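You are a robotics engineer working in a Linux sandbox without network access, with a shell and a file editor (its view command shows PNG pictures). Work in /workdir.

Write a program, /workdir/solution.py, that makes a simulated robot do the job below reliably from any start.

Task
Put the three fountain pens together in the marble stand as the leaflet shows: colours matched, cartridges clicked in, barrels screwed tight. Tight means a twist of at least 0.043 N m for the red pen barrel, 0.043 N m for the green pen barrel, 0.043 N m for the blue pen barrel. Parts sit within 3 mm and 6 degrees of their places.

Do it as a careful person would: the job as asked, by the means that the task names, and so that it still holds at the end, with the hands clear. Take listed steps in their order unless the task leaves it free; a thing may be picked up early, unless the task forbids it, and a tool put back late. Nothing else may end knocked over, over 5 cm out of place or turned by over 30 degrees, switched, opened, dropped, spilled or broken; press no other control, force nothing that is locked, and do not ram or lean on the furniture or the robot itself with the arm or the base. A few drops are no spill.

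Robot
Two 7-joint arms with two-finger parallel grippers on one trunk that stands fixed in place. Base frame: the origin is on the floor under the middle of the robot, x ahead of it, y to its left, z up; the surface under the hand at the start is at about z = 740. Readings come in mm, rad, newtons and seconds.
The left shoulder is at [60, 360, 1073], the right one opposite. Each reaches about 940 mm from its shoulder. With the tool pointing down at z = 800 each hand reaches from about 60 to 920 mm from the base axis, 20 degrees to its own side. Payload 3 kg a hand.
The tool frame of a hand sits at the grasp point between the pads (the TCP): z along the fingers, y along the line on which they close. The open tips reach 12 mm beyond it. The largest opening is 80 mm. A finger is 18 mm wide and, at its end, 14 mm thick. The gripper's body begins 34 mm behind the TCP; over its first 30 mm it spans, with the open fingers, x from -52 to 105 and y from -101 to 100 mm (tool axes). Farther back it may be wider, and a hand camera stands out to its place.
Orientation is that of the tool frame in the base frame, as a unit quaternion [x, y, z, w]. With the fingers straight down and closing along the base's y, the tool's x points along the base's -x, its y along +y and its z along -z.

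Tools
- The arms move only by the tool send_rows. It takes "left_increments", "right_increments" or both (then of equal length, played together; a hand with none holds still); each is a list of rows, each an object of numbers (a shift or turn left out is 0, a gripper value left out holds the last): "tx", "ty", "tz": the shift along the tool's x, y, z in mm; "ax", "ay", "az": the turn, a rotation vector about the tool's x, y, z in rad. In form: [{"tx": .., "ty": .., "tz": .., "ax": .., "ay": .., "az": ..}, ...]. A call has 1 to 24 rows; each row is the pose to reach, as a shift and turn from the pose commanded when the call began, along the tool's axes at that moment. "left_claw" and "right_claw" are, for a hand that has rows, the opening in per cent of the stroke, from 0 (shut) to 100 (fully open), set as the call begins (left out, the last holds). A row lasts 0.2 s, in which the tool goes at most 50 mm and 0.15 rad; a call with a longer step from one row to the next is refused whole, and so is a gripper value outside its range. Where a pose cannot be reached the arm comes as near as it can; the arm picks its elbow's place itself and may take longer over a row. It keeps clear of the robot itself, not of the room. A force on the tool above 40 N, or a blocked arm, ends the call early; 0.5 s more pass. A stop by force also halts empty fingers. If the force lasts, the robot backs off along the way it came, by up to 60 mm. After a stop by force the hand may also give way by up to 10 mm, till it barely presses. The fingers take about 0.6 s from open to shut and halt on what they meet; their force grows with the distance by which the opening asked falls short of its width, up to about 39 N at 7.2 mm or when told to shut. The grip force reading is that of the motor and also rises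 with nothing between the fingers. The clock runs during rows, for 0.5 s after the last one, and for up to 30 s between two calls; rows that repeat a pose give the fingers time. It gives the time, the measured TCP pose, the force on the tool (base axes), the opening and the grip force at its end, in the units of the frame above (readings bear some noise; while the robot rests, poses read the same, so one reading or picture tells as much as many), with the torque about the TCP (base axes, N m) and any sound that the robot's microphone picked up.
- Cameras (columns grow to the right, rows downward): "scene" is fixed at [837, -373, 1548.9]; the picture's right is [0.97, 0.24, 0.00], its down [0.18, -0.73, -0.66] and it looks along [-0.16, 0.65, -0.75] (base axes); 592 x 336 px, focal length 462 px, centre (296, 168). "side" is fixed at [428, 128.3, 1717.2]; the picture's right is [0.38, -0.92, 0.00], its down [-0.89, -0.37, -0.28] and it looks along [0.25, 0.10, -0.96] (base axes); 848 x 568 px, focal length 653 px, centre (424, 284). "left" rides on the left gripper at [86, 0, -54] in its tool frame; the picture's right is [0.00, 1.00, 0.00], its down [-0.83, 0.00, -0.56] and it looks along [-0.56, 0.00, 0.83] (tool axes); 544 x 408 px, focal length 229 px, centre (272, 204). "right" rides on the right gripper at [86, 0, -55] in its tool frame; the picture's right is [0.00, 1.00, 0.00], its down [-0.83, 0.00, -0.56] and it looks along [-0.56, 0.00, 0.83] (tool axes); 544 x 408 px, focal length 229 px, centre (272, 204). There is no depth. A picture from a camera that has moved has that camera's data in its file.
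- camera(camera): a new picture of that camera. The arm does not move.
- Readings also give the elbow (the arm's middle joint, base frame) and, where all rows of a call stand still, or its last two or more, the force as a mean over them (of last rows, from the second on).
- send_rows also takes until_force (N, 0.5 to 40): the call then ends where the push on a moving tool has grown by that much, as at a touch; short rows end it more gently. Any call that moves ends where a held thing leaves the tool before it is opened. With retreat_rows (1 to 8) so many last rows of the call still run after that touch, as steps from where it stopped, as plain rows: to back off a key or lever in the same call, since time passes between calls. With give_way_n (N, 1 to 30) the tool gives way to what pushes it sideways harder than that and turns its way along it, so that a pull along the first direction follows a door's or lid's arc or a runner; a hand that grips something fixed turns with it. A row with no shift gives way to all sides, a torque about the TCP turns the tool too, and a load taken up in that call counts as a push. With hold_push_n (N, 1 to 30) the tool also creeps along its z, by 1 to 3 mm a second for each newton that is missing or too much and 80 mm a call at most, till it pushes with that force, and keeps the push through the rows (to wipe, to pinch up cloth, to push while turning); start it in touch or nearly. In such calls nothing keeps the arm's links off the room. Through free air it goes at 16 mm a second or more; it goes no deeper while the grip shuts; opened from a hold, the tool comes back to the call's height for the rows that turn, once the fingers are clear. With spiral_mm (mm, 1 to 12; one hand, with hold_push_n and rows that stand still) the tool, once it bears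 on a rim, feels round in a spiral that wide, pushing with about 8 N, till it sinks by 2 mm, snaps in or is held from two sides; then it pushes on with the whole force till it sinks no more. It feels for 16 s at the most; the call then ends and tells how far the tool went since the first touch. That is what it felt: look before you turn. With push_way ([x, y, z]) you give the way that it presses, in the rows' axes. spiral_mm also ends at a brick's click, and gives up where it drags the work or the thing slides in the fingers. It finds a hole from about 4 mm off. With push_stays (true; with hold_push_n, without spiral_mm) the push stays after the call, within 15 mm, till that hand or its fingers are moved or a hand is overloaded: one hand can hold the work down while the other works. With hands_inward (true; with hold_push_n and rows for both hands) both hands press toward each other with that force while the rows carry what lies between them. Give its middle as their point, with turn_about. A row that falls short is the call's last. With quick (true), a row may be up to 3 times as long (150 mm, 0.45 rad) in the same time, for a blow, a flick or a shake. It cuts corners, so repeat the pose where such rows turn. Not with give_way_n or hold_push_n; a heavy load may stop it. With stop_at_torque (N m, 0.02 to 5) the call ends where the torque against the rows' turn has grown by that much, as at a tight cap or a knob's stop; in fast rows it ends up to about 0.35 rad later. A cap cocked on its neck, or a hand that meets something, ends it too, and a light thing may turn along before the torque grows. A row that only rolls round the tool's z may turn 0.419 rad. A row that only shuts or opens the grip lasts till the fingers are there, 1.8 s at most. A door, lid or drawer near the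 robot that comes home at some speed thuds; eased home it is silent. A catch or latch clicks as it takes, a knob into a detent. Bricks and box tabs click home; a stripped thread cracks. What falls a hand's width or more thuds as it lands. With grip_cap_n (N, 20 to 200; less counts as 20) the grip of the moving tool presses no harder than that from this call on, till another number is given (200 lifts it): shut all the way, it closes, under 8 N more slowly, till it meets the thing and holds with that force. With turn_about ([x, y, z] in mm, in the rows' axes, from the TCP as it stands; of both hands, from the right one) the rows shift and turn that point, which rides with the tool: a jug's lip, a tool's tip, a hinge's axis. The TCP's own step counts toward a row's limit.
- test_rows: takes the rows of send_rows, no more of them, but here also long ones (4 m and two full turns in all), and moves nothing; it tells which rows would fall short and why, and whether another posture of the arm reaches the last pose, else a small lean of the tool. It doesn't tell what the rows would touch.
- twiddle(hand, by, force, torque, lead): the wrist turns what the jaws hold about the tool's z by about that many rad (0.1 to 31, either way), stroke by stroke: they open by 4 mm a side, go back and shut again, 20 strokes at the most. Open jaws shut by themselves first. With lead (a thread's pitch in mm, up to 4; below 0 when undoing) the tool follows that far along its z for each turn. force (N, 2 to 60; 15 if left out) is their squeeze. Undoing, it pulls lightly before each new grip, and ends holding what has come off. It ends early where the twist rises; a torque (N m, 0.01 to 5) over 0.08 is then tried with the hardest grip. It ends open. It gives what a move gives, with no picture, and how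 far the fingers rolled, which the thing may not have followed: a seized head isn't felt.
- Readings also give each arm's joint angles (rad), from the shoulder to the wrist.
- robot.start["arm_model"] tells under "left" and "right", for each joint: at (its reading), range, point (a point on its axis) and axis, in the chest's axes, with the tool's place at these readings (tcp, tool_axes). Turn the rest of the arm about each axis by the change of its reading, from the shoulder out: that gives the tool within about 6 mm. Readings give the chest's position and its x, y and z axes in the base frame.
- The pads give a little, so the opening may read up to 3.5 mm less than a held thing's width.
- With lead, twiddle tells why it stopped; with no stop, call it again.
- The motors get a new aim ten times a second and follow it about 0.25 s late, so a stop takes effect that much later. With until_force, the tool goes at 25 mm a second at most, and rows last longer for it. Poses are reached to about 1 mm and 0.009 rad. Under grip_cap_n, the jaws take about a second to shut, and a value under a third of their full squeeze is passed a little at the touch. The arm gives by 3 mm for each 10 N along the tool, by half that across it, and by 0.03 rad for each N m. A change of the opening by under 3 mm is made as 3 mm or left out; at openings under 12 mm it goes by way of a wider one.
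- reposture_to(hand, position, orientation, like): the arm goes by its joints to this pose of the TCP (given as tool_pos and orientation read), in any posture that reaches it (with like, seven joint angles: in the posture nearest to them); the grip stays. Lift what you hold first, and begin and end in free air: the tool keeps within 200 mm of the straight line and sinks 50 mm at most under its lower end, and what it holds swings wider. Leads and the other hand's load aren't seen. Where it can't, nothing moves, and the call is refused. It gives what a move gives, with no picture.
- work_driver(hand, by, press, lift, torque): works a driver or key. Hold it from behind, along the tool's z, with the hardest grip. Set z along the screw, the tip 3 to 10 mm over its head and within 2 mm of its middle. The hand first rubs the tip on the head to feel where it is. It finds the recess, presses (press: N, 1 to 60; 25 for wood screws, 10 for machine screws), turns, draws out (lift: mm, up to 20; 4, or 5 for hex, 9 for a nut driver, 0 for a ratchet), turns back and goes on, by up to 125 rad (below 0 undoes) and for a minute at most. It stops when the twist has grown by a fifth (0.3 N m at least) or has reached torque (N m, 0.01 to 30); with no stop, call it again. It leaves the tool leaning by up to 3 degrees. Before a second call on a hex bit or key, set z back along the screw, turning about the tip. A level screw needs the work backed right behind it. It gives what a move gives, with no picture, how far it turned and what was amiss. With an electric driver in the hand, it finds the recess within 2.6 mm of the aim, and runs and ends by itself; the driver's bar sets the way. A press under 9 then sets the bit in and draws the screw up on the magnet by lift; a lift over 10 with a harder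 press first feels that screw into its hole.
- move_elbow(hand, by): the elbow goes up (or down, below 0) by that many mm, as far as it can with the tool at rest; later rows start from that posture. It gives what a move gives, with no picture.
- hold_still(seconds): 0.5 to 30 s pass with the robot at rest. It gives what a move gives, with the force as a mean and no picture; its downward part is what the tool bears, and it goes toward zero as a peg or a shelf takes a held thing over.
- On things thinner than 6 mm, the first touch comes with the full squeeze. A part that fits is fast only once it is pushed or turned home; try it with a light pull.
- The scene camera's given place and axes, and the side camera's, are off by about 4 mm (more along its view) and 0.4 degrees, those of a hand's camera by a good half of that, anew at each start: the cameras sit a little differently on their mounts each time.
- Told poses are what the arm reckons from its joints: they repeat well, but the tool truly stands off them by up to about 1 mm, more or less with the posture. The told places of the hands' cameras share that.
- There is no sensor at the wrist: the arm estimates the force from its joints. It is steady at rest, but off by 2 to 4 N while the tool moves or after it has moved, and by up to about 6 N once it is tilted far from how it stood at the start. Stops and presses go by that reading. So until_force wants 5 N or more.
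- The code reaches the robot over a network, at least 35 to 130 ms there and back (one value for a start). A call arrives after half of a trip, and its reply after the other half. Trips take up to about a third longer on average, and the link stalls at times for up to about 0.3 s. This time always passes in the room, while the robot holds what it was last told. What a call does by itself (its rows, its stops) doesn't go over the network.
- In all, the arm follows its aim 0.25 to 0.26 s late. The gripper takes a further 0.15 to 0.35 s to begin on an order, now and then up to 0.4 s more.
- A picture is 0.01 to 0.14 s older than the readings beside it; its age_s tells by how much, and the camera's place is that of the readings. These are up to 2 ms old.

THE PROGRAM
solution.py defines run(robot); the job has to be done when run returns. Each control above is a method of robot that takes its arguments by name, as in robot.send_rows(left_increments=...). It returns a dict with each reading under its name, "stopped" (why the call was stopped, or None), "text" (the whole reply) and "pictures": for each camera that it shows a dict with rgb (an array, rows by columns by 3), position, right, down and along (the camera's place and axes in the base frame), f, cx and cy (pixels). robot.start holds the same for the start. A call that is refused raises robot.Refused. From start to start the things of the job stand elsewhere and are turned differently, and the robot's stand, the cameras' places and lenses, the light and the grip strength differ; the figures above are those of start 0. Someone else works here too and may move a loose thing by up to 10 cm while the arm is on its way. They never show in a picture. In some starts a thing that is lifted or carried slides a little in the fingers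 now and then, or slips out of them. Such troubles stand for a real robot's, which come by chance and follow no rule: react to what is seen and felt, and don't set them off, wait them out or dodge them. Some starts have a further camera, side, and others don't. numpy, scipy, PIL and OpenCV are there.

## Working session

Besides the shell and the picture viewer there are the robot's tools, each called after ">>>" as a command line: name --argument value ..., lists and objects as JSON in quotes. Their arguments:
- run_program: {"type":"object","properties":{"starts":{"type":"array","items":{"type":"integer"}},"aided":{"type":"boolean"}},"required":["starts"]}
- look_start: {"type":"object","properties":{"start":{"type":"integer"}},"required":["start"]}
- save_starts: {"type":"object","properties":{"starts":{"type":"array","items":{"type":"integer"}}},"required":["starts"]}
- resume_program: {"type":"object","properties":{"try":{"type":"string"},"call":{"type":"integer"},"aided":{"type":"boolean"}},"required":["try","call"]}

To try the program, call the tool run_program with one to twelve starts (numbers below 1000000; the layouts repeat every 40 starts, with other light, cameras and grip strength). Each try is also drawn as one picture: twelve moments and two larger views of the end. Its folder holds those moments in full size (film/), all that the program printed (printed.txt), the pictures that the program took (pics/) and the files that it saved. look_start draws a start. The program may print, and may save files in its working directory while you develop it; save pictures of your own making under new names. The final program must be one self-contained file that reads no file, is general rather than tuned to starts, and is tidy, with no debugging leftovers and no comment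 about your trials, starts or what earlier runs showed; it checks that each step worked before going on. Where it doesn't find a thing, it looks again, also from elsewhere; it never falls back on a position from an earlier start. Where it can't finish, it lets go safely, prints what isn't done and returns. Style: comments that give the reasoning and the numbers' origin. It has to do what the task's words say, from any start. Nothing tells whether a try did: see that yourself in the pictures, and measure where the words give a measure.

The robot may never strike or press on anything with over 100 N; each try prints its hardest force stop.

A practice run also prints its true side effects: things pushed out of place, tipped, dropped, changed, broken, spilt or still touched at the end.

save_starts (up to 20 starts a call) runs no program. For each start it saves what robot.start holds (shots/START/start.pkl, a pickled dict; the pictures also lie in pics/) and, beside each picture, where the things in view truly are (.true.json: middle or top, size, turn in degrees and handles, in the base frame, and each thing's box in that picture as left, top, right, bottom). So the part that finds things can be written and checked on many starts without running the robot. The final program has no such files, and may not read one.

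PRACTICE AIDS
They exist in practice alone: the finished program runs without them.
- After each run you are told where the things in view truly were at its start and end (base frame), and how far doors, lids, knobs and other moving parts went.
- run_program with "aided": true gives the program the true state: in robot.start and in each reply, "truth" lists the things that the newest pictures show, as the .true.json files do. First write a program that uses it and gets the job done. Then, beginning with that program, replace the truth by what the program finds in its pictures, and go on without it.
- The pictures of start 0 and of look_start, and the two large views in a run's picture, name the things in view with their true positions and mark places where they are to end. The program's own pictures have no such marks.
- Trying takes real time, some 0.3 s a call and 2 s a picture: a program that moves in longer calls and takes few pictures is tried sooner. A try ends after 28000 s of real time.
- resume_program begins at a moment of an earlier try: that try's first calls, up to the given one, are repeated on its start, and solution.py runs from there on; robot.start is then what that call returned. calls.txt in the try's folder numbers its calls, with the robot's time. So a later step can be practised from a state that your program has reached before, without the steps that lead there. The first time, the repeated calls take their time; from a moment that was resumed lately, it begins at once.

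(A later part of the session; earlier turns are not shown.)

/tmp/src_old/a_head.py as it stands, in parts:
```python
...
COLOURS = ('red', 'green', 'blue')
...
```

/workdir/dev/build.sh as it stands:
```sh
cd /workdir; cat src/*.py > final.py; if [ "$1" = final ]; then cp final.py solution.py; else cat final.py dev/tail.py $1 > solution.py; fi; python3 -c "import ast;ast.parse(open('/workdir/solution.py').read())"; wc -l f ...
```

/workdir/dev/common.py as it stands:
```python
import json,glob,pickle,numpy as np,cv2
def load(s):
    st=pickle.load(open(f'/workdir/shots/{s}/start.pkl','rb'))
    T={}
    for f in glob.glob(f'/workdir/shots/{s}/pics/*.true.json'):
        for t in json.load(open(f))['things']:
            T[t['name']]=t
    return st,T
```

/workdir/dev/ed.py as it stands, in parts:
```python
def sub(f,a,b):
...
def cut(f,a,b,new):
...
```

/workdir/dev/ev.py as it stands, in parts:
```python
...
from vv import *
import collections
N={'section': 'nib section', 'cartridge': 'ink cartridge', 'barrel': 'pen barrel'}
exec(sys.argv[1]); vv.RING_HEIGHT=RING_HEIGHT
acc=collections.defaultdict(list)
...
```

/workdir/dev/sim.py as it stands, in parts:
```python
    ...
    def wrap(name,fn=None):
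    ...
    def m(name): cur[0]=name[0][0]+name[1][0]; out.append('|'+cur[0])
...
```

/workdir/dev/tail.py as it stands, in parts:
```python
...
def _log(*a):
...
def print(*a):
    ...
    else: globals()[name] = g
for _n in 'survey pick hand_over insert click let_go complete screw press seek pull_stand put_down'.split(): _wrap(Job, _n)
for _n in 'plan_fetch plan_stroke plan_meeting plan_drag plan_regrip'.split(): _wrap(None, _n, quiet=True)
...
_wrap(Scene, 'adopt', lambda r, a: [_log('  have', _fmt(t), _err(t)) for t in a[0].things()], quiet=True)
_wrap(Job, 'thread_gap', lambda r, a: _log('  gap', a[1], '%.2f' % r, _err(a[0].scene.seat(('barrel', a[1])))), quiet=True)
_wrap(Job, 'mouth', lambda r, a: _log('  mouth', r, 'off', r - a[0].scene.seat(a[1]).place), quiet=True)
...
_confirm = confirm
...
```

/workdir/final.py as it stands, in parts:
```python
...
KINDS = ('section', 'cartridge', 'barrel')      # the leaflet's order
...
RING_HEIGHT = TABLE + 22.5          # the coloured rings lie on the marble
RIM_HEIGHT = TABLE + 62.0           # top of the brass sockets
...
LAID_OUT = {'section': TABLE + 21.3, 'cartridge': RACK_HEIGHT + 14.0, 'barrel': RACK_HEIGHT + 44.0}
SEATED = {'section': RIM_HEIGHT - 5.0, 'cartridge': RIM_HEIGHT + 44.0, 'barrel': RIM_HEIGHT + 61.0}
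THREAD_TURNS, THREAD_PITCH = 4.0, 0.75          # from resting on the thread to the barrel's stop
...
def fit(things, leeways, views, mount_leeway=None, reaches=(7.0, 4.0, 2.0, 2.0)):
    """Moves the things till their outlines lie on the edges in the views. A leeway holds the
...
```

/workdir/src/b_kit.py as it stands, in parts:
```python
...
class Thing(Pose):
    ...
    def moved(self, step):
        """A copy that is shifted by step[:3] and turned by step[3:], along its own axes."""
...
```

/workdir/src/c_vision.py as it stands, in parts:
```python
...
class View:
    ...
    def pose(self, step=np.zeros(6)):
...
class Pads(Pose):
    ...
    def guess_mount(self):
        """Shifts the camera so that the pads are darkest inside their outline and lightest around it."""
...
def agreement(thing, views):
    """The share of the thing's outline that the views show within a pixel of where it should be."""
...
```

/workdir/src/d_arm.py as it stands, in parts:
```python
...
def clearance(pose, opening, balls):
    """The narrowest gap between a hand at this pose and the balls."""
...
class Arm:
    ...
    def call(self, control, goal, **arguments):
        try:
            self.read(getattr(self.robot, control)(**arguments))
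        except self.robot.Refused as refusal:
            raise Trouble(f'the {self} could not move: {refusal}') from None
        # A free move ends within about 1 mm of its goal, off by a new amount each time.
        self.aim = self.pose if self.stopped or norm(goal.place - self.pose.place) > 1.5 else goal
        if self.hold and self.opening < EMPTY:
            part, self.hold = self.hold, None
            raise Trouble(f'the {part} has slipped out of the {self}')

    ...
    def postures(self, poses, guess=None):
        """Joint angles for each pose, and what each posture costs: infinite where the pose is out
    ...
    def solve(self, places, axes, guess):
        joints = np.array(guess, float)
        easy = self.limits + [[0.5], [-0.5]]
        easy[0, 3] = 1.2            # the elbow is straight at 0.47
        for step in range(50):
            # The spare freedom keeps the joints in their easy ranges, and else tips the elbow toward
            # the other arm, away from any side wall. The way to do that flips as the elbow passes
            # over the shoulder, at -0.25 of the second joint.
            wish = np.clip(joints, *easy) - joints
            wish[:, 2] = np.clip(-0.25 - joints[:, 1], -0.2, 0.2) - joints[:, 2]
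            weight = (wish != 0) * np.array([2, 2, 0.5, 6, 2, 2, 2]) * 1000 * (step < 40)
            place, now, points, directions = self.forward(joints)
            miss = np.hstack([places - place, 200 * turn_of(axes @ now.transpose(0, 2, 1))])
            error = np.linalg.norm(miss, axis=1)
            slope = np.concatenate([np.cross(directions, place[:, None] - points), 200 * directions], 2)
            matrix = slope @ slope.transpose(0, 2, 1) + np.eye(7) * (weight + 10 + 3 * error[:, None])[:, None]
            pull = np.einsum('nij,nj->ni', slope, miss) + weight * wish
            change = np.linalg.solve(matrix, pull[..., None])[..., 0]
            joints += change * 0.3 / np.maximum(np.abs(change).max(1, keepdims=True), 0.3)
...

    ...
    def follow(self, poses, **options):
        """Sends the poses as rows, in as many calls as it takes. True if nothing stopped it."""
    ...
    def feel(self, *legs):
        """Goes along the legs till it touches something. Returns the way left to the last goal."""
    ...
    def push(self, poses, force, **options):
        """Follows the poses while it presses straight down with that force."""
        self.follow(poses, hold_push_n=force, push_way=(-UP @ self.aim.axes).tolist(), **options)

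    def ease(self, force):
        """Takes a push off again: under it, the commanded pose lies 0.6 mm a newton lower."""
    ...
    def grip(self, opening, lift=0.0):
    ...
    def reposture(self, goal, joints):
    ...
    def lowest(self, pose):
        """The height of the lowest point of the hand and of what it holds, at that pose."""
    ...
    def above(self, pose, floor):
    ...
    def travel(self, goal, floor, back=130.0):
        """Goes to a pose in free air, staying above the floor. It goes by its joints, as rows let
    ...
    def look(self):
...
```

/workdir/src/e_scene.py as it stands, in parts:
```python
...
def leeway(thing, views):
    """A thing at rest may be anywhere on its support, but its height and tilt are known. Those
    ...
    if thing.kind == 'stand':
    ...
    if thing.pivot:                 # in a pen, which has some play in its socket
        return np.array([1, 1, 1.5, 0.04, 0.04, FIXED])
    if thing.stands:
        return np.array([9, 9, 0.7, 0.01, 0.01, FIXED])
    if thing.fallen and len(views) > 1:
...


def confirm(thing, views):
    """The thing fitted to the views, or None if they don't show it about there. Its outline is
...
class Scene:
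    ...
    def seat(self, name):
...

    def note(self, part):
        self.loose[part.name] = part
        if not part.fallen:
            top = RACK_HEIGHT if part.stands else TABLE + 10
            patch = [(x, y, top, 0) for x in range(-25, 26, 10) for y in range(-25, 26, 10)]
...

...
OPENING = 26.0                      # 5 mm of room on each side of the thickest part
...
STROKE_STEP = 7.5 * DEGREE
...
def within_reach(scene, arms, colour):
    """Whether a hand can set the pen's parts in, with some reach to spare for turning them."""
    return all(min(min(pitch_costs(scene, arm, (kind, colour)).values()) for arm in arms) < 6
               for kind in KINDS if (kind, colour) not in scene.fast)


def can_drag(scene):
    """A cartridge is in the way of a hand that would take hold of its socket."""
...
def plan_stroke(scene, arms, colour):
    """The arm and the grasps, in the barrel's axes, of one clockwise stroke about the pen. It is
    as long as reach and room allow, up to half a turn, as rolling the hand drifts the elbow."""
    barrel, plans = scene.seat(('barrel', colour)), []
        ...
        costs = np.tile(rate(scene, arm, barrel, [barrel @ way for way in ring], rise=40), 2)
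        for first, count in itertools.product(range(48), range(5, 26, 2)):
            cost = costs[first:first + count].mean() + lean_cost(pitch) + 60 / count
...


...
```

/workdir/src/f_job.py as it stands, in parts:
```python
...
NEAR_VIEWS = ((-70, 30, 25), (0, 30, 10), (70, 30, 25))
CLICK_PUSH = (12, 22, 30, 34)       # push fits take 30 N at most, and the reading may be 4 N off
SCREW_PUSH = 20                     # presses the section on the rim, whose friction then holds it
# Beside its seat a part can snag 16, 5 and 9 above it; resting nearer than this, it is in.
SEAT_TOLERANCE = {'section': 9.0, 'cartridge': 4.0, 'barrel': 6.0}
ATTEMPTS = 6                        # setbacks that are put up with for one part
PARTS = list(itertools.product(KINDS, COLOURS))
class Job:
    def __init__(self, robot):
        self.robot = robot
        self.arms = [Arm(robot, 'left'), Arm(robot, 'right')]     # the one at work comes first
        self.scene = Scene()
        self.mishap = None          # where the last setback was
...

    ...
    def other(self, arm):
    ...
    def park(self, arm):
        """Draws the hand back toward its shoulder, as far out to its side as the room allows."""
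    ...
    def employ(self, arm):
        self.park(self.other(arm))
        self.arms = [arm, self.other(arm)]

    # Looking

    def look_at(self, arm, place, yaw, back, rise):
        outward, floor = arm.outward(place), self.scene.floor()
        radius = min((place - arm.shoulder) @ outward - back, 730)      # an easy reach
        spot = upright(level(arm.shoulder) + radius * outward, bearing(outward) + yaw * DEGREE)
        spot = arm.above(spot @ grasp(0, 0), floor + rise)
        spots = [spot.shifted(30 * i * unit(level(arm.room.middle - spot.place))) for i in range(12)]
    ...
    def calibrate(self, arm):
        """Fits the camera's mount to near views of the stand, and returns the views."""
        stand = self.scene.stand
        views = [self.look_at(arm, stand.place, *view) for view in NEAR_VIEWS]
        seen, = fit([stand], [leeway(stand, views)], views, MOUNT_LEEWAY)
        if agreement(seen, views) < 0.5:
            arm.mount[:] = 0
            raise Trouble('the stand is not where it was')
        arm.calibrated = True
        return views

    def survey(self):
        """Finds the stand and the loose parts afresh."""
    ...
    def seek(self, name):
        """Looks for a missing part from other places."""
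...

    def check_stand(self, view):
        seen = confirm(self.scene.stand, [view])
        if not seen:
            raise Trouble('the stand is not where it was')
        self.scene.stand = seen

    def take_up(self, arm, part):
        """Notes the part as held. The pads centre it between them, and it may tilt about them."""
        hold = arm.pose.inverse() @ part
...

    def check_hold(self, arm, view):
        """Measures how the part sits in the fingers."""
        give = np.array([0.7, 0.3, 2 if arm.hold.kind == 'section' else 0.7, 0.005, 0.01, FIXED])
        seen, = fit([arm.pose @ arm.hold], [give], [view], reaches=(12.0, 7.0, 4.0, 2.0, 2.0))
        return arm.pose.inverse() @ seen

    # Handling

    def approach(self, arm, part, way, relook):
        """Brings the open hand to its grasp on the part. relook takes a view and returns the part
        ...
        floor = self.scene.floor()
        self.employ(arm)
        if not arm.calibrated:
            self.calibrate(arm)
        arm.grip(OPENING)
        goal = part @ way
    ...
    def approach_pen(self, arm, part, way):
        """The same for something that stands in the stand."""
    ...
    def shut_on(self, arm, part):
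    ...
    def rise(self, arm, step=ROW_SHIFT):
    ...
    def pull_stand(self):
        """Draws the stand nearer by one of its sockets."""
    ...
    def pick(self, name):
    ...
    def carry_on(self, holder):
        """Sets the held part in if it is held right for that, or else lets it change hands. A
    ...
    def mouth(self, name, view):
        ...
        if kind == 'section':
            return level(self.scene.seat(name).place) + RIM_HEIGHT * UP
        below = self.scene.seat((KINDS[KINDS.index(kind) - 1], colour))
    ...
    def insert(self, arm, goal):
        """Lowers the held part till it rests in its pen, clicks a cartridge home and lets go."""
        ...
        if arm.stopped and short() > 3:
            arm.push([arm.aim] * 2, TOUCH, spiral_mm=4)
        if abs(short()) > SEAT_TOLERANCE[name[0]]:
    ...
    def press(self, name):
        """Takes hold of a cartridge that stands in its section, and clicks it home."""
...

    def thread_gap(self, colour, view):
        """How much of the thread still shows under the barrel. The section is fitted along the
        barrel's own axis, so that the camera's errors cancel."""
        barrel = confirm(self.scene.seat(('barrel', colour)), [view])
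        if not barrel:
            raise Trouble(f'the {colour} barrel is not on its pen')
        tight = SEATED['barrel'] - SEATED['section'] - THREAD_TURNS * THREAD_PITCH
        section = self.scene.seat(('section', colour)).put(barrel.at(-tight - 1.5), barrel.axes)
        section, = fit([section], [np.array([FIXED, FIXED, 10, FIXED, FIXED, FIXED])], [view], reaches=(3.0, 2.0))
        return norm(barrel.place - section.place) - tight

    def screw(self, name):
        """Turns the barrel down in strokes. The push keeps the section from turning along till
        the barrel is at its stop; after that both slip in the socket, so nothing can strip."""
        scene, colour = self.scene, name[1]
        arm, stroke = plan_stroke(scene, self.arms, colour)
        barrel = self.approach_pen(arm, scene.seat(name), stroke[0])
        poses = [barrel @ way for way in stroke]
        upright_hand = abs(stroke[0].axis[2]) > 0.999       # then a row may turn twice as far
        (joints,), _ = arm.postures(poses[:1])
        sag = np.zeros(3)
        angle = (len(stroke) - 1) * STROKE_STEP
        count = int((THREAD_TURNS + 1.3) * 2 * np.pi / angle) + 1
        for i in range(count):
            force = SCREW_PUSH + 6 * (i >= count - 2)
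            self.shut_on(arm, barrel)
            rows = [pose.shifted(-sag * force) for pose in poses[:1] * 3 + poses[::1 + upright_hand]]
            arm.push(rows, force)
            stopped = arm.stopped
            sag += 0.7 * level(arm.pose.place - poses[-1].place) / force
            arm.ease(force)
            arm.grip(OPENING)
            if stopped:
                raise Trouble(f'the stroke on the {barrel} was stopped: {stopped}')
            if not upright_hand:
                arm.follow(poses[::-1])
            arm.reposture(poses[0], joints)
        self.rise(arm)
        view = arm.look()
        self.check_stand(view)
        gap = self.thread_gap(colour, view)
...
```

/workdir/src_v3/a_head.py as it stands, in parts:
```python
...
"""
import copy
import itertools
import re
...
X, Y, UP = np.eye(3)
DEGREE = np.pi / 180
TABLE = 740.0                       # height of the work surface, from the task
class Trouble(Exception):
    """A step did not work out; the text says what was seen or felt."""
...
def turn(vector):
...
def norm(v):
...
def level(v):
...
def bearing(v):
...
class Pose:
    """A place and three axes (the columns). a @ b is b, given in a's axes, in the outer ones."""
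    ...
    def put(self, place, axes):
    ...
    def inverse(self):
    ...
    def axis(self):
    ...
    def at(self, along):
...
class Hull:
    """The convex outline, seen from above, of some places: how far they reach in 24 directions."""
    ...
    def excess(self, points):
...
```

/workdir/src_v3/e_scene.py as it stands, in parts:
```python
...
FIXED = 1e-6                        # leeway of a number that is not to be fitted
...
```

View /workdir/dev/m.png

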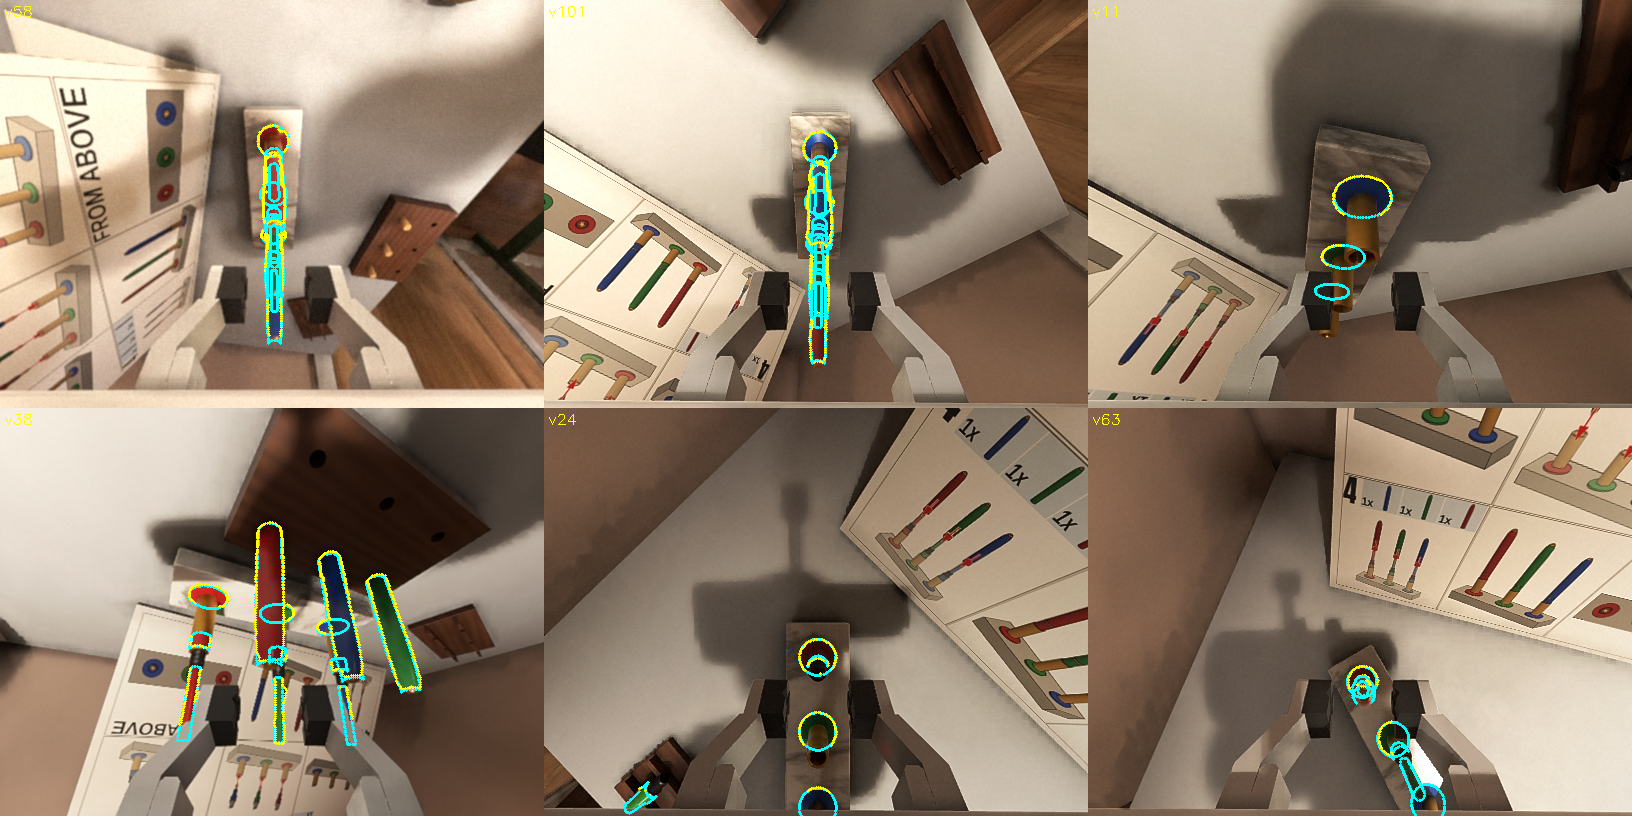

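```bash
cd /workdir; sed -n 560,574p runs/020_start9/log.txt | cut -c1-420; echo; sed -n 676,686p runs/020_start7/log.txt | cut -c1-420; echo; cat runs/0{19,20}_*/log.txt | grep -o " q4 [0-9.]* .*" | cut -c10-90 | sed 's/[0-9.]\+/N/g' | sort | uniq -c | sort -rn | head -30; cat dev/sim.py
```

```text
 555.2 #429       r repo [] [ 788.6 -210.8  985.1] z[ 19.  29. -94.] x[ 0. 96. 30.] F [-0.5 -1.3  0.1] Mz 0.01 w 26.2 elb -298.8 q4 1.54
 556.9 #430       r repo [] [ 872.1 -224.5  942.1] z[ 46.  36. -81.] x[64. 49. 59.] F [ 1.2 -1.2  0.4] Mz 0.07 w 26.2 elb -252.0 q4 1.32
 556.9 #431    look right v67
 556.9 #431   confirm OK stand@[ 833.3 -202.   762.5]/[  0.  -0. 100.] moved [-0.5 -0.1 -0. ] a 0.73 l 0.34 ERR [-0.7  0.  -8.5] true [834.0, -202.0, 771.0] tilt 0 yaw 180.0
 559.4 #432       r send [2, 8.0] [ 899.9 -203.4  929.4] z[ 46.  36. -81.] x[64. 49. 59.] F [ 0.4 -0.6  0. ] Mz 0.25 w 26.2 elb -255.1 q4 1.12
 559.4 #433    look right v68
 559.4 #433   confirm OK stand@[ 833.3 -202.3  762.5]/[  0.  -0. 100.] moved [-0.  -0.3  0. ] a 0.85 l 0.00 ERR [-0.7 -0.3 -8.5] true [834.0, -202.0, 771.0] tilt 0 yaw 180.0
 561.8 #434       r send [5, 8.0] [ 899.6 -203.8  890.2] z[ 46.  36. -81.] x[64. 49. 59.] F [ 1.2 -0.1  0. ] Mz 0.27 w 26.2 elb -256.0 q4 1.10
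 563.0 #435       r send [1, 0.0] [ 899.6 -203.9  890.1] z[ 46.  36. -81.] x[64. 49. 59.] F [ 1.3 -0.1  0.1] Mz 0.27 w 14.0 elb -256.0 q4 1.10
 564.6 #436       r send [14, 20] [ 900.3 -203.3  889.4] z[ 51.  31. -80.] x[68. 41. 60.] F [-1.3  1.  18. ] Mz 0.19 w 14.3 elb -243.0 q4 1.12 right hand out of reach, approached as far as the arm can: row 5 (row 5: joint 7 at its end (1 is at the shoulder); short by 0.0 mm and 0.01
 565.4 #437       r send [1] [ 899.8 -203.2  889.4] z[ 51.  31. -81.] x[69. 42. 59.] F [ 1.7 -1.5  3.4] Mz 0.15 w 14.0 elb -218.8 q4 1.11
 567.0 #438       r send [1, 32.5] [ 899.7 -203.3  889.3] z[ 51.  31. -81.] x[69. 42. 59.] F [ 1.1 -0.4 -1.2] Mz 0.13 w 26.2 elb -218.8 q4 1.11
 567.0 #439 PRINT the right hand could not move: row 1 steps farther than a row can; nothing moved
 567.8 #440       r send [1, 32.5] [ 899.8 -203.3  889.4] z[ 51.  31. -81.] x[69. 42. 59.] F [ 1.2 -0.6 -1.3] Mz 0.15 w 26.2 elb -218.8 q4 1.11
 568.6 #441       r send [2] [ 899.7 -203.6  898.1] z[ 50.  31. -81.] x[69. 42. 59.] F [ 1.1  0.4 -1.3] Mz 0.09 w 26.2 elb -207.0 q4 1.12 right hand out of reach, approached as far as the arm can: row 1 (row 1: joint 7 at its end (1 is at the shoulder); short by 15.0 mm and 0.0

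 582.9 #519    look right v69
 582.9 #519   confirm OK stand@[ 846.9 -212.1  762.5]/[ -0.   0. 100.] moved [ 0.3  0.1 -0. ] a 0.84 l 0.68 ERR [ 0.9 -1.1 -8.5] true [846.0, -211.0, 771.0] tilt 0 yaw 53.0
 585.8 #520       r send [3, 8.0] [ 886.8 -160.2  929.2] z[ 37.  64. -67.] x[33. 58. 74.] F [-1.3  0.6  1.8] Mz -0.12 w 26.0 elb -293.0 q4 1.10
 585.8 #521    look right v70
 585.8 #521   confirm OK stand@[ 846.7 -212.1  762.6]/[ -0.   0. 100.] moved [-0.2 -0.   0. ] a 0.74 l 0.14 ERR [ 0.7 -1.1 -8.4] true [846.0, -211.0, 771.0] tilt 0 yaw 53.0
 588.1 #522       r send [5, 8.0] [ 886.7 -159.7  889.6] z[ 37.  64. -67.] x[33. 58. 74.] F [-0.9  1.2  2.1] Mz -0.02 w 26.0 elb -293.1 q4 1.07
 589.3 #523       r send [1, 0.0] [ 886.7 -159.8  889.6] z[ 37.  64. -67.] x[33. 58. 74.] F [-0.8  1.1  2.2] Mz -0.04 w 14.3 elb -293.1 q4 1.07
 591.9 #524       r send [18, 20] [ 886.  -158.2  888.8] z[ 72.  23. -66.] x[63. 20. 75.] F [-1.   1.2 19.9] Mz 0.02 w 14.3 elb -220.0 q4 1.22 right hand out of reach, approached as far as the arm can: row 10 (row 10: joint 7 at its end (1 is at the shoulder); short by 0.0 mm and 0.
 592.9 #525       r send [1] [ 885.  -158.9  888.6] z[ 71.  22. -67.] x[64. 20. 75.] F [0.7 1.9 3.6] Mz 0.04 w 13.9 elb -193.0 q4 1.22
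 593.8 #526       r send [1, 32.5] [ 884.9 -159.2  887.3] z[ 71.  22. -67.] x[64. 20. 75.] F [0.7 2.1 2. ] Mz 0.05 w 26.0 elb -193.0 q4 1.21
 593.8 #527 PRINT the right hand could not move: row 1 steps farther than a row can; nothing moved

     72 stopped in row N (left hand): the force on the tool changed by as much as was as
     32 heard: snap
     27 right hand out of reach, approached as far as the arm can: row N (row N: joint N 
     23 stopped in row N (right hand): the force on the tool changed by as much as was a
     19 stopped in row N (left hand): the force on the tool changed by as much as was ask
      6 right hand out of reach, approached as far as the arm can: row N (row N: joint 
      4 the left tool went since the first touch: [-N, N, -N]
      4 the left tool went since the first touch: [-N, -N, -N] stopped in row N (le
      4 stopped in row N (right hand): the force on the tool changed by as much as was as
      3 the right tool went since the first touch: [N, N, -N]
      3 the left tool went since the first touch: [N, -N, -N] stopped in row N (lef
      3 the left tool went since the first touch: [N, -N, -N] stopped in row N (le
      3 the left tool went since the first touch: [-N, N, -N] stopped in row N (lef
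      3 the left tool went since the first touch: [-N, -N, -N]
      2 the left tool went since the first touch: [N, N, -N] stopped in row N (lef
      2 the left tool went since the first touch: [-N, -N, -N] stopped in row N (l
      1 the right tool went since the first touch: [N, N, -N] stopped in row N (rig
      1 the right tool went since the first touch: [N, -N, -N] stopped in row N (ri
      1 the right tool went since the first touch: [-N, -N, -N] stopped in row N (
      1 the right tool went since the first touch: [-N, -N, -N]
      1 the left tool went since the first touch: [N, N, -N] stopped in row N (left
      1 the left tool went since the first touch: [-N, N, -N] stopped in row N (le
"""Kinematic dry run of the real program on a layout, with the true places; reports the nearest approach to wall and things."""
import sys,time
from common import load
exec(open('/workdir/final.py').read())
from vt import true_things
np.set_printoptions(suppress=True,precision=0,linewidth=250)
WALL={10:598,23:648,27:548,28:548}
def run_layout(s,verbose=False):
    st,T=load(s)
    class R: start=st; Refused=ValueError
    try: TT=[Thing(t.kind,t.colour,t.place,t.axes,t.sunk) for t in true_things(T)]
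    except KeyError: return print(s,'incomplete truth')
    TT[0].place[2]=RING_HEIGHT
    rot=s in (7,9,23,35); n=unit(np.array([1,1,0.])) if rot else Y
    wall=WALL[s] if s in WALL else n@level(np.array(T['shop door lever']['centre']))-24
    lever=np.array([[x,wall-54,1021] for x in range(358,430,20)])@(turn(-np.pi/4*UP) if rot else np.eye(3)).T
    WA=WALL;j=Job(R); sc=j.scene; worst={}; phase=['start']; out=[]; calls=[0]
    def check(arm,joints):
        place,axes,points,_=arm.forward(joints)
        for p,a,pt in zip(place,axes,points):
            P=Pose(p,a); H=P.carry(corners(hand_boxes(26.))).reshape(-1,3)
            links=np.linspace(pt[3],pt[5],6)
            v={'wall':min(wall-(H@n).max(),wall-(links@n).max()-70),
               'lever':min(clearance(P,26.,np.c_[lever,np.full(4,8)]),np.linalg.norm(links[:,None]-lever,axis=2).min()-78),
               'table':min(H[32:,2].min(),links[:,2].min()-70)-TABLE}
            if sc.stand and phase[0].startswith('~'):
                B=np.vstack([t.balls() for t in sc.things()]); v['kit']=min(clearance(P,26.,B),(np.linalg.norm(links[:,None]-B[:,:3],axis=2)-B[:,3]).min()-70)
            o=j.other(arm)
            if o.hold and phase[0].startswith('~'): v['load']=clearance(P,26.,(o.pose@o.hold).balls())
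            for k,x in v.items():
                if x<worst.get(k,(1e9,))[0]: worst[k]=(x,arm.hand[0]+' '+phase[0])
    def setp(arm,pose,joints): arm.pose=arm.aim=pose; arm.joints=joints; arm.stopped=None; calls[0]+=1
    def follow(arm,poses,**o):
        js=arm.joints[None]; c=[0]
        for i in range(0,len(poses),9):
            a,b=arm.postures(poses[i:i+9],np.tile(js[-1],(len(poses[i:i+9]),1))); js=np.vstack([js,a]); c=np.r_[c,b]
        pass; check(arm,js[::2]); check(arm,js[-1:])
        if np.isinf(c).any(): out.append('!short(%s)'%phase[0]) if '!short(%s)'%phase[0] not in out else 0
        setp(arm,poses[-1],js[-1])
        if arm.hand+'_claw' in o: arm.opening=max(o[arm.hand+'_claw']*.8,6)
        arm.clicked|='hold_push_n' in o
        return True
    def reposture(arm,goal,joints):
        old=phase[0]
        if not old.startswith('screw'): phase[0]='~'+old
        check(arm,np.linspace(arm.joints,joints,7)); phase[0]=old; setp(arm,goal,joints)
    Arm.follow=follow; Arm.reposture=reposture; Arm.look=lambda a:None
    G=globals(); G['confirm']=lambda t,v:t; G['fit']=lambda t,*a,**k:t; G['agreement']=lambda *a:1
    G['find']=lambda poses,*a:[TT[0]]
    def adopt(self,names,views,middle):
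        for t in TT[1:]:
            if t.name in names: self.note(t)
    Scene.adopt=adopt
    def gs(): j.mark_room(TT[0].place); return TT[0].place
    j.guess_stand=gs
    def pd(*a):
        r=PD(*a); out.append('DRAG%s'%r[2]); drag.append(r[2]); return r
    drag=[]; G['plan_drag']=pd; sv=j.survey
    def survey():
        while drag: TT[0].place=TT[0].place+drag.pop()
        sv()
    j.survey=survey
    def desc(p,a): return '%s%d/%d'%(a.hand[0],np.degrees(np.arccos(min(1,-p.axis[2])))+.5,np.degrees((bearing(-p.axes[:,0])-bearing(a.outward(p.place))+np.pi)%(2*np.pi)-np.pi))
    def wrap(name,fn=None):
        f=getattr(j,name)
        def g(*a):
            phase[0]=name+':'+cur[0]
            if fn: fn(*a)
            return f(*a)
        setattr(j,name,g)
    cur=['']
    def m(name): cur[0]=name[0][0]+name[1][0]; out.append('|'+cur[0])
    wrap('complete',m); wrap('pick'); wrap('pull_stand'); wrap('hand_over'); wrap('screw'); wrap('survey')
    f0=j.insert
    def ins(arm,goal):
        phase[0]='insert:'+cur[0]; feel=Arm.feel
        def fl(a,*legs):
            if len(legs)==4: legs=legs[:3]+((legs[3][0].shifted(7*UP),2),)
            return feel(a,*legs)
        Arm.feel=fl
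        try: f0(arm,goal)
        finally: Arm.feel=feel
        out.append('>'+desc(arm.pose,arm))
    j.insert=ins
    def pf(*a):
        r=PF(*a); out.append(desc(a[2]@r[1],r[0])); return r
    G['plan_fetch']=pf
    def pm(*a):
        r=PM(*a); q=(r@a[1].hold).place
        if r is not a[1].aim: out.append('M%d,%d,%d'%tuple(q))
        return r
    def ps(*a):
        arm,stroke=PS(*a); out.append('S'+desc(sc.seat(('barrel',a[2]))@stroke[0],arm)+'x%d'%((len(stroke)-1)*7.5)); return arm,stroke
    G['plan_meeting']=pm; G['plan_stroke']=ps; G['ATTEMPTS']=2; G['print']=lambda *a:out.append('!'+' '.join(map(str,a)))
    t0=time.time()
    try: j.work()
    except Trouble as e: pass
    phase[0]='park'
    for a in j.arms: j.park(a)
    del G['print']
    print(s,' '.join('%s %.0f(%s)'%(k,*v) for k,v in worst.items()),'%.0fs'%(time.time()-t0),' '.join(o for o in out if verbose or o[0]=='!'),flush=True)
PM,PS,PF,PD=plan_meeting,plan_stroke,plan_fetch,plan_drag
v='-v' in sys.argv
for s in sys.argv[1:]:
    if s!='-v': run_layout(int(s),v)
```

```bash
cd /workdir; python3 - <<'EOF'
import sys; sys.path.insert(0,'dev')
from ed import *
# arm
sub('src/d_arm.py','''        self.aim = self.pose if self.stopped or norm(goal.place - self.pose.place) > 1.5 else goal
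''','''        missed = norm(goal.place - self.pose.place) > 1.5 or norm(goal.axes - self.pose.axes) > 0.03
        self.aim = self.pose if self.stopped or missed else goal
''')
sub('src/d_arm.py','''            # over the shoulder, at -0.25 of the second joint.
''','''            # over the shoulder, at -0.25 of the second joint. The last joint is left to itself, as
            # the real arm doesn't swing its elbow to spare it.
''')
sub('src/d_arm.py','np.array([2, 2, 0.5, 6, 2, 2, 2])','np.array([2, 2, 0.5, 6, 2, 2, 0])')
# scene
sub('src/e_scene.py','np.array([1, 1, 1.5, 0.04, 0.04, FIXED])','np.array([0.5, 0.5, 1.5, 0.04, 0.04, FIXED])')
sub('src/e_scene.py','np.array([9, 9, 0.7, 0.01, 0.01, FIXED])','np.array([9, 9, 0.4, 0.01, 0.01, FIXED])')
sub('src/e_scene.py','''    def note(self, part):
        self.loose[part.name] = part
        if not part.fallen:
''','''    def done(self, name):
        return name in self.seated and name in self.fast

    def note(self, part):
        self.fast.discard(part.name)
        self.loose[part.name] = part
        if not part.fallen:
            # The arm's readings may be 1 mm off in height, which the stand's picture has shown.
            part.place[2] = LAID_OUT[part.kind] + self.stand.place[2] - RING_HEIGHT
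''')
sub('src/e_scene.py','''    as long as reach and room allow, up to half a turn, as rolling the hand drifts the elbow."""''','''    as long as reach and room allow, and as one call has rows for."""''')
sub('src/e_scene.py','range(5, 26, 2)','range(5, 22, 2)')
sub('src/e_scene.py','for arm in arms) < 6','for arm in arms) < 3')
# job
cut('src/f_job.py','''        stand = self.scene.stand
        views = [self.look_at(arm, stand.place''','    def survey','''        stand = self.scene.stand
        views = [self.look_at(arm, stand.place, *view) for view in NEAR_VIEWS]
        if agreement(fit(stand, leeway(stand, views), views, pads=arm.pads), views) < 0.45:
            arm.pads.guess_mount()
            raise Trouble('the stand is not where it was')
        arm.calibrated = True
        return views

''')
cut('src/f_job.py','    def check_stand','    def take_up','''    def check_stand(self, view):
        """Follows the stand's small shifts. The pens may hide two of its three rings."""
        seen = fit(self.scene.stand, leeway(self.scene.stand, [view]), [view])
        if agreement(seen, [view]) < 0.25:
            raise Trouble('the stand is not where it was')
        self.scene.stand = seen

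''')
cut('src/f_job.py','    def check_hold','    # Handling','''    def check_hold(self, arm, view):
        """Measures how the part sits in the fingers. One picture hardly tells a slight tilt about
        the pads from a shift, so a tilt is believed only from 4 degrees on."""
        part = arm.pose @ arm.hold
        shifted, tilted = (fit(part, np.array([1.0, 0.3, 1.5, 0.005, tilt, FIXED]), [view], (12.0, 7.0, 4.0, 2.0, 2.0))
                           for tilt in (0.015, 0.15))
        return arm.pose.inverse() @ (tilted if norm(tilted.axis - part.axis) > 4 * DEGREE else shifted)

''')
sub('src/f_job.py','''        self.arms = [arm, self.other(arm)]

''','''        self.arms = [arm, self.other(arm)]

    def prepare(self, arm):
        """Makes the arm ready for fine work."""
        self.employ(arm)
        if not arm.calibrated:
            self.calibrate(arm)

''')
sub('src/f_job.py','''        self.employ(arm)
        if not arm.calibrated:
            self.calibrate(arm)
        arm.grip(OPENING)''','''        self.prepare(arm)
        arm.grip(OPENING)''')
sub('src/f_job.py','''        self.employ(arm)
        spin = bearing(''','''        self.prepare(arm)
        spin = bearing(''')
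sub('src/f_job.py','''            return level(self.scene.seat(name).place) + RIM_HEIGHT * UP''','''            return self.scene.seat(name).at(RIM_HEIGHT - SEATED[kind])''')
sub('src/f_job.py','spiral_mm=4','spiral_mm=3')
sub('src/f_job.py','SCREW_PUSH = 20                     # presses the section on the rim, whose friction then holds it','''# The section is loose in its socket. Pressed on the rim with 15 N or more, it is held by friction
# with a twist of about 0.08 N m: enough for the barrel's stop, and well above the 0.043 asked for.
SCREW_PUSH = 19''')
cut('src/f_job.py','    def thread_gap',None,'''    def thread_gap(self, colour, view):
        """How much of the thread still shows under the barrel. The section is fitted along the
        barrel's own axis, so that the camera's errors cancel."""
        barrel = confirm(self.scene.seat(('barrel', colour)).shifted(-1.5 * UP), [view])
        if not barrel:
            raise Trouble(f'the {colour} barrel is not on its pen')
        tight = SEATED['barrel'] - SEATED['section'] - THREAD_TURNS * THREAD_PITCH
        section = self.scene.seat(('section', colour)).put(barrel.at(-tight - 1.5), barrel.axes)
        section = fit(section, np.array([FIXED, FIXED, 10, FIXED, FIXED, FIXED]), [view], reaches=(3.0, 2.0))
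        return norm(barrel.place - section.place) - tight

    def screw(self, name):
        """Turns the barrel down in strokes, and on by more than a turn. The push keeps the section
        from turning along till the barrel is at its stop; after that both slip in the socket, so
        nothing can strip."""
        scene, colour = self.scene, name[1]
        arm, stroke = plan_stroke(scene, self.arms, colour)
        barrel = self.approach_pen(arm, scene.seat(name), stroke[0])
        poses = [barrel @ way for way in stroke]
        upright_hand = abs(stroke[0].axis[2]) > 0.999       # then a row may turn twice as far
        (joints,), _ = arm.postures(poses[:1])
        sag, turned = np.zeros(3), 0.0
        self.thread_gap(colour, arm.look())
        while turned < (THREAD_TURNS + 1.3) * 2 * np.pi:
            self.shut_on(arm, barrel)
            rows = [pose.shifted(-sag) for pose in poses[:1] * 3 + poses[::1 + upright_hand]]
            went = arm.push(rows, SCREW_PUSH)
            reached = int(np.argmin([norm(pose.axes - arm.pose.axes) for pose in poses]))
            sag += 0.7 * level(arm.pose.place - poses[reached].place)   # under load, outward
            arm.ease(SCREW_PUSH)
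            arm.grip(OPENING)
            if not went or reached < 3:
                raise Trouble(f'the {arm} could not turn the {barrel}')
            turned += reached * STROKE_STEP
            if not upright_hand:
                arm.follow(poses[reached::-1])
            arm.reposture(poses[0], joints)     # by its joints, as rolling the hand drifts the elbow
        view = arm.look()
        self.rise(arm)
        self.check_stand(view)
        gap = self.thread_gap(colour, view)
        if gap > 99:
            raise Trouble(f'{gap:.1f} mm of thread still show under the {barrel}')
        scene.fast.add(name)

    def put_down(self, arm):
        """Gives the held part up: lowers it onto the clearest spot among the kit, and lets go."""
        scene, floor = self.scene, self.scene.floor()
        kit, balls = Hull(scene.spots()), scene.balls(arm.pose @ arm.hold)
        steps = range(-200, 201, 25)
        spots = [kit.middle + [x, y, TABLE] for x in steps for y in steps if kit.excess(kit.middle + [x, y, 0]) < 20]
        axes = arm.aim.axes
        poses = [Pose(spot, axes).shifted((TABLE - arm.lowest(Pose(spot, axes))) * UP) for spot in spots]
        gaps = [min(clearance(pose, OPENING, balls), np.hypot(*(balls - [*pose.place, 0])[:, :2].T).min()) for pose in poses]
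        goal = poses[np.argmin(arm.postures(poses)[1] - gaps)]
        arm.travel(arm.above(goal, floor), floor)
        arm.feel((goal.shifted(10 * UP), 10), (goal.shifted(-5 * UP), 2))
        arm.hold = None
        arm.grip(OPENING)
        self.rise(arm)

    # Keeping at it

    def next_part(self):
        """The first part, in the leaflet's order, that is neither done nor given up. The far pen
        comes first: a hand that leans out to it passes low over the nearer ones."""
        scene = self.scene
        colours = sorted(COLOURS, key=lambda c: -norm(scene.seat(('section', c)).place - self.arms[0].shoulder))
        for (step, kind), colour in itertools.product(enumerate(KINDS), colours):
            ready = all(scene.done((earlier, colour)) for earlier in KINDS[:step])
            if ready and not scene.done((kind, colour)) and self.steps[kind, colour] < PATIENCE:
                return kind, colour
        return None

    def advance(self, name):
        """Takes the next step with this part, whatever state it is in."""
        scene, holder = self.scene, self.holder()
        if holder and self.steps[name] > PATIENCE:
            self.put_down(holder)
        elif holder:
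            self.carry_on(holder)
        elif name in scene.seated and name[0] == 'section':
            scene.fast.add(name)
        elif name not in scene.loose and name not in scene.seated:
            self.seek(name)
        elif not within_reach(scene, self.arms, name[1]) and can_drag(scene):
            self.pull_stand()
        elif name in scene.loose:
            self.pick(name)
        elif name[0] == 'cartridge':
            self.press(name)
        else:
            self.screw(name)

    def withdraw(self, *moves):
        """Brings both hands into free air, and makes these moves with each, as far as it can."""
        for arm in self.arms:
            try:
                arm.grip(0 if arm.hold else OPENING)
                for move in (self.rise, *moves):
                    move(arm)
            except Trouble as trouble:
                print(trouble)

    def work(self):
        """Takes one step after another. After a setback it looks at everything afresh, since a
        thing may have fallen or been moved."""
        name, sure = None, False
        while self.steps[name] < PATIENCE + 3 * SETBACK:    # the last ones are for letting go
            try:
                if not sure:
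                    self.survey()
                    sure = True
                name = self.holder().hold.name if self.holder() else self.next_part()
                if name is None:
                    break
                self.steps[name] += 1
                self.advance(name)
            except Trouble as trouble:
                print(trouble)
                self.steps[name] += SETBACK
                self.mishap, sure = self.arms[0].pose.place, False
                self.withdraw()
        self.withdraw(self.park)


def run(robot):
    job = Job(robot)
    job.work()
    missing = [f'{colour} {kind}' for kind, colour in PARTS if not job.scene.done((kind, colour))]
    print('not done: ' + ', '.join(missing) if missing else 'all three pens are put together')
''')
sub('src/f_job.py',"ATTEMPTS = 6                        # setbacks that are put up with for one part","PATIENCE, SETBACK = 70, 6           # steps that are spent on one part; a setback counts as six")
sub('src/f_job.py',"        self.robot = robot\n        self.arms","        self.robot = robot\n        self.steps = collections.Counter()      # part's name: steps spent on it\n        self.arms")
sub('src/a_head.py','import copy\n','import collections\nimport copy\n')
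sub('src/d_arm.py',"        self.follow(poses, hold_push_n","        return self.follow(poses, hold_push_n")
sub('dev/tail.py',"let_go complete screw","let_go screw")
sub('dev/tail.py',"_log('  gap', a[1], '%.2f' % r,","_log('  gap', a[1], '%.2f' % r, 'abs %.2f' % (_confirm(a[0].scene.seat(('barrel', a[1])).shifted(-1.5 * UP), [a[2]]).place[2] - a[0].scene.seat(('barrel', a[1])).place[2] + 3),")
sub('dev/sim.py',"    def m(name): cur[0]=name[0][0]+name[1][0]; out.append('|'+cur[0])\n    wrap('complete',m);","    def m(name):\n        if cur[0]!=name[0][0]+name[1][0]: cur[0]=name[0][0]+name[1][0]; out.append('|'+cur[0])\n    wrap('advance',m);")
sub('dev/sim.py',"G['ATTEMPTS']=2","G['PATIENCE']=18")
sub('dev/sim.py',"    phase[0]='park'\n    for a in j.arms: j.park(a)\n","")
EOF
sh dev/build.sh; cd dev; (python3 sim.py -v 0 7 9 23 35 > s1.txt 2>&1 &  python3 sim.py -v 1 3 10 27 28 > s2.txt 2>&1; wait); cat s1.txt s2.txt
```

```text
1528 final.py
0 wall 52(l pick:sg) lever 101(l pick:sg) table 36(l pick:sg) kit 21(l ~pick:cr) load 32(l ~hand_over:sb) 47s |sr l5/-9 M680,80,1009 >l24/-141 |sg l16/-19 M680,80,1009 >l12/-130 |sb l0/-13 M680,80,1009 >l0/14 |cr l24/23 >l24/23 |cg l12/27 >l12/19 |cb l12/19 >l12/14 |br l24/55 >l24/23 Sl24/68x135 |bg l12/-26 >l12/19 Sl12/79x150 |bb l0/22 >l0/0 Sl0/89x150
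7 wall 123(l ~pick:sg) lever 109(l ~hand_over:sg) table 19(l pick:sg) kit 23(r ~pick:cg) load 23(l ~hand_over:sg) 48s |sb r16/-73 M560,-160,1009 >r36/-13 |sg l48/155 M680,-200,1110 M680,-200,1009 >r12/4 |sr r5/-70 M640,-80,1009 M680,-200,1009 >r0/-82 |cb r36/57 >r36/166 |cg r12/-75 >r12/4 |cr r12/-76 >r12/-82 |bb r24/3 >r24/-178 Sr36/23x75 |bg r12/-12 >r12/4 Sr12/71x150 |br r0/-10 >r0/-82 Sr0/52x150
9 wall 144(r pick:sg) lever 88(l ~insert:sg) table 37(r pick:sg) kit 23(r ~pick:bb) load 27(r ~hand_over:sb) 49s |sr DRAG[-39.  -9.   0.] DRAG[-39.  -9.   0.] DRAG[-39.  -9.   0.] r5/-70 M520,-200,1009 M680,-160,1009 >r24/-25 |sg r15/-72 M520,-200,1009 >r0/-11 |sb r0/-71 M520,-200,1009 >r0/-12 |cr r24/123 >r24/139 |cg r12/-53 >r12/-11 |cb r12/-59 >r12/-12 |br r24/56 >r24/154 Sr24/34x105 |bg r0/5 >r0/-86 Sr0/70x150 |bb r0/-96 >r0/-12 Sr0/-177x150
23 wall 74(l ~hand_over:sg) lever 36(l ~hand_over:sg) table 35(r pick:sg) kit 21(r ~pick:bg) load 30(r ~hand_over:sg) 46s |sb r0/-31 M600,-240,1009 >r0/2 |sg r21/-37 M600,-240,1009 >r0/8 |sr r0/-27 M600,-240,1009 >r0/-45 |cb r12/-60 >r12/2 |cg r12/-8 >r12/8 |cr r12/-57 >r12/-45 |bb r0/-8 >r0/2 Sr0/62x150 |bg r0/-11 >r0/8 Sr0/68x150 |br r0/-4 >r0/-45 Sr0/74x150
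35 wall 44(l ~hand_over:sr) lever 49(l ~insert:sr) table 37(r pick:sg) kit 23(r ~pick:bb) load 32(r ~hand_over:sb) 47s |sr r0/-61 M680,-160,1009 >r12/-8 |sg r15/-64 M680,-160,1009 >r0/-3 |sb r0/-63 M680,-160,1009 >r0/-43 |cr r12/-69 >r12/-8 |cg r12/-66 >r12/-3 |cb r12/-70 >r12/-58 |br r12/-1 >r12/-8 Sr12/74x150 |bg r0/-6 >r0/-48 Sr0/71x150 |bb r0/-4 >r0/-43 Sr0/76x150
1 wall 117(l hand_over:sg) lever 104(l ~survey:) table 51(l pick:sg) kit 22(l ~pick:bg) load 32(l ~hand_over:sr) 53s |sr l0/15 M680,80,1009 >l0/29 |sg l5/6 M680,80,1009 >l0/9 |sb l0/11 M680,80,1009 >l0/33 |cr l12/44 >l12/14 |cg l12/47 >l12/9 |cb l12/41 >l12/33 |br l12/0 >l12/14 Sl0/74x150 |bg l0/84 >l0/9 Sl0/99x150 |bb l0/26 >l0/33 Sl0/93x150
3 wall 57(l pick:sg) lever 70(l ~survey:) table 36(l pick:sg) kit 23(l ~pick:bg) load 31(l ~hand_over:sg) 44s |sb l0/-10 M600,160,1009 >l0/16 |sg l16/-16 M600,160,1009 >l0/6 |sr l0/-6 M600,160,1009 >l0/11 |cb l12/-31 >l12/16 |cg l12/23 >l12/6 |cr l12/18 >l12/11 |bb l12/48 >l12/16 Sl0/76x150 |bg l0/13 >l0/6 Sl0/51x150 |br l0/22 >l0/11 Sl0/71x150
10 wall 37(l pick:sg) lever 63(l pick:sg) table 36(l pick:sg) kit 23(l ~pick:br) load 31(l ~hand_over:sg) 45s |sb l0/-11 M600,120,1009 >l12/12 |sg l16/-17 M600,120,1009 >l0/-57 |sr l0/-6 M600,120,1009 >l0/-37 |cb l12/-22 >l12/12 |cg l12/31 >l12/17 |cr l12/27 >l12/22 |bb l12/71 >l12/12 Sl12/72x150 |bg l12/21 >l12/17 Sl0/32x150 |br l0/30 >l0/-52 Sl0/67x150
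27 wall 56(l ~survey:) lever 94(l ~survey:) table 59(l pick:sg) kit 23(l ~pick:br) load 31(l ~hand_over:sg) 55s |sb l0/18 M640,40,1009 >l12/19 |sg l0/13 M640,40,1009 >l0/14 |sr l0/22 M640,40,1009 >l0/25 |cb l12/-11 >l12/19 |cg l12/70 >l12/14 |cr l12/37 >l12/10 |bb l12/79 >l12/19 Sl12/79x150 |bg l12/31 >l12/14 Sl0/89x150 |br l0/37 >l0/25 Sl0/85x150
28 wall 121(l screw:br) lever 126(l screw:br) table 59(l pick:sb) kit 23(l ~pick:br) load 31(l ~hand_over:sg) 55s |sb l0/17 M600,40,1009 >l12/24 |sg l0/12 M600,40,1009 >l0/13 |sr l0/21 M600,40,1009 >l0/18 |cb l12/-31 >l12/24 |cg l12/52 >l12/13 |cr l12/3 >l12/18 |bb l12/62 >l12/24 Sl12/84x150 |bg l0/28 >l0/13 Sl0/13x150 |br l0/36 >l0/18 Sl0/18x150
```

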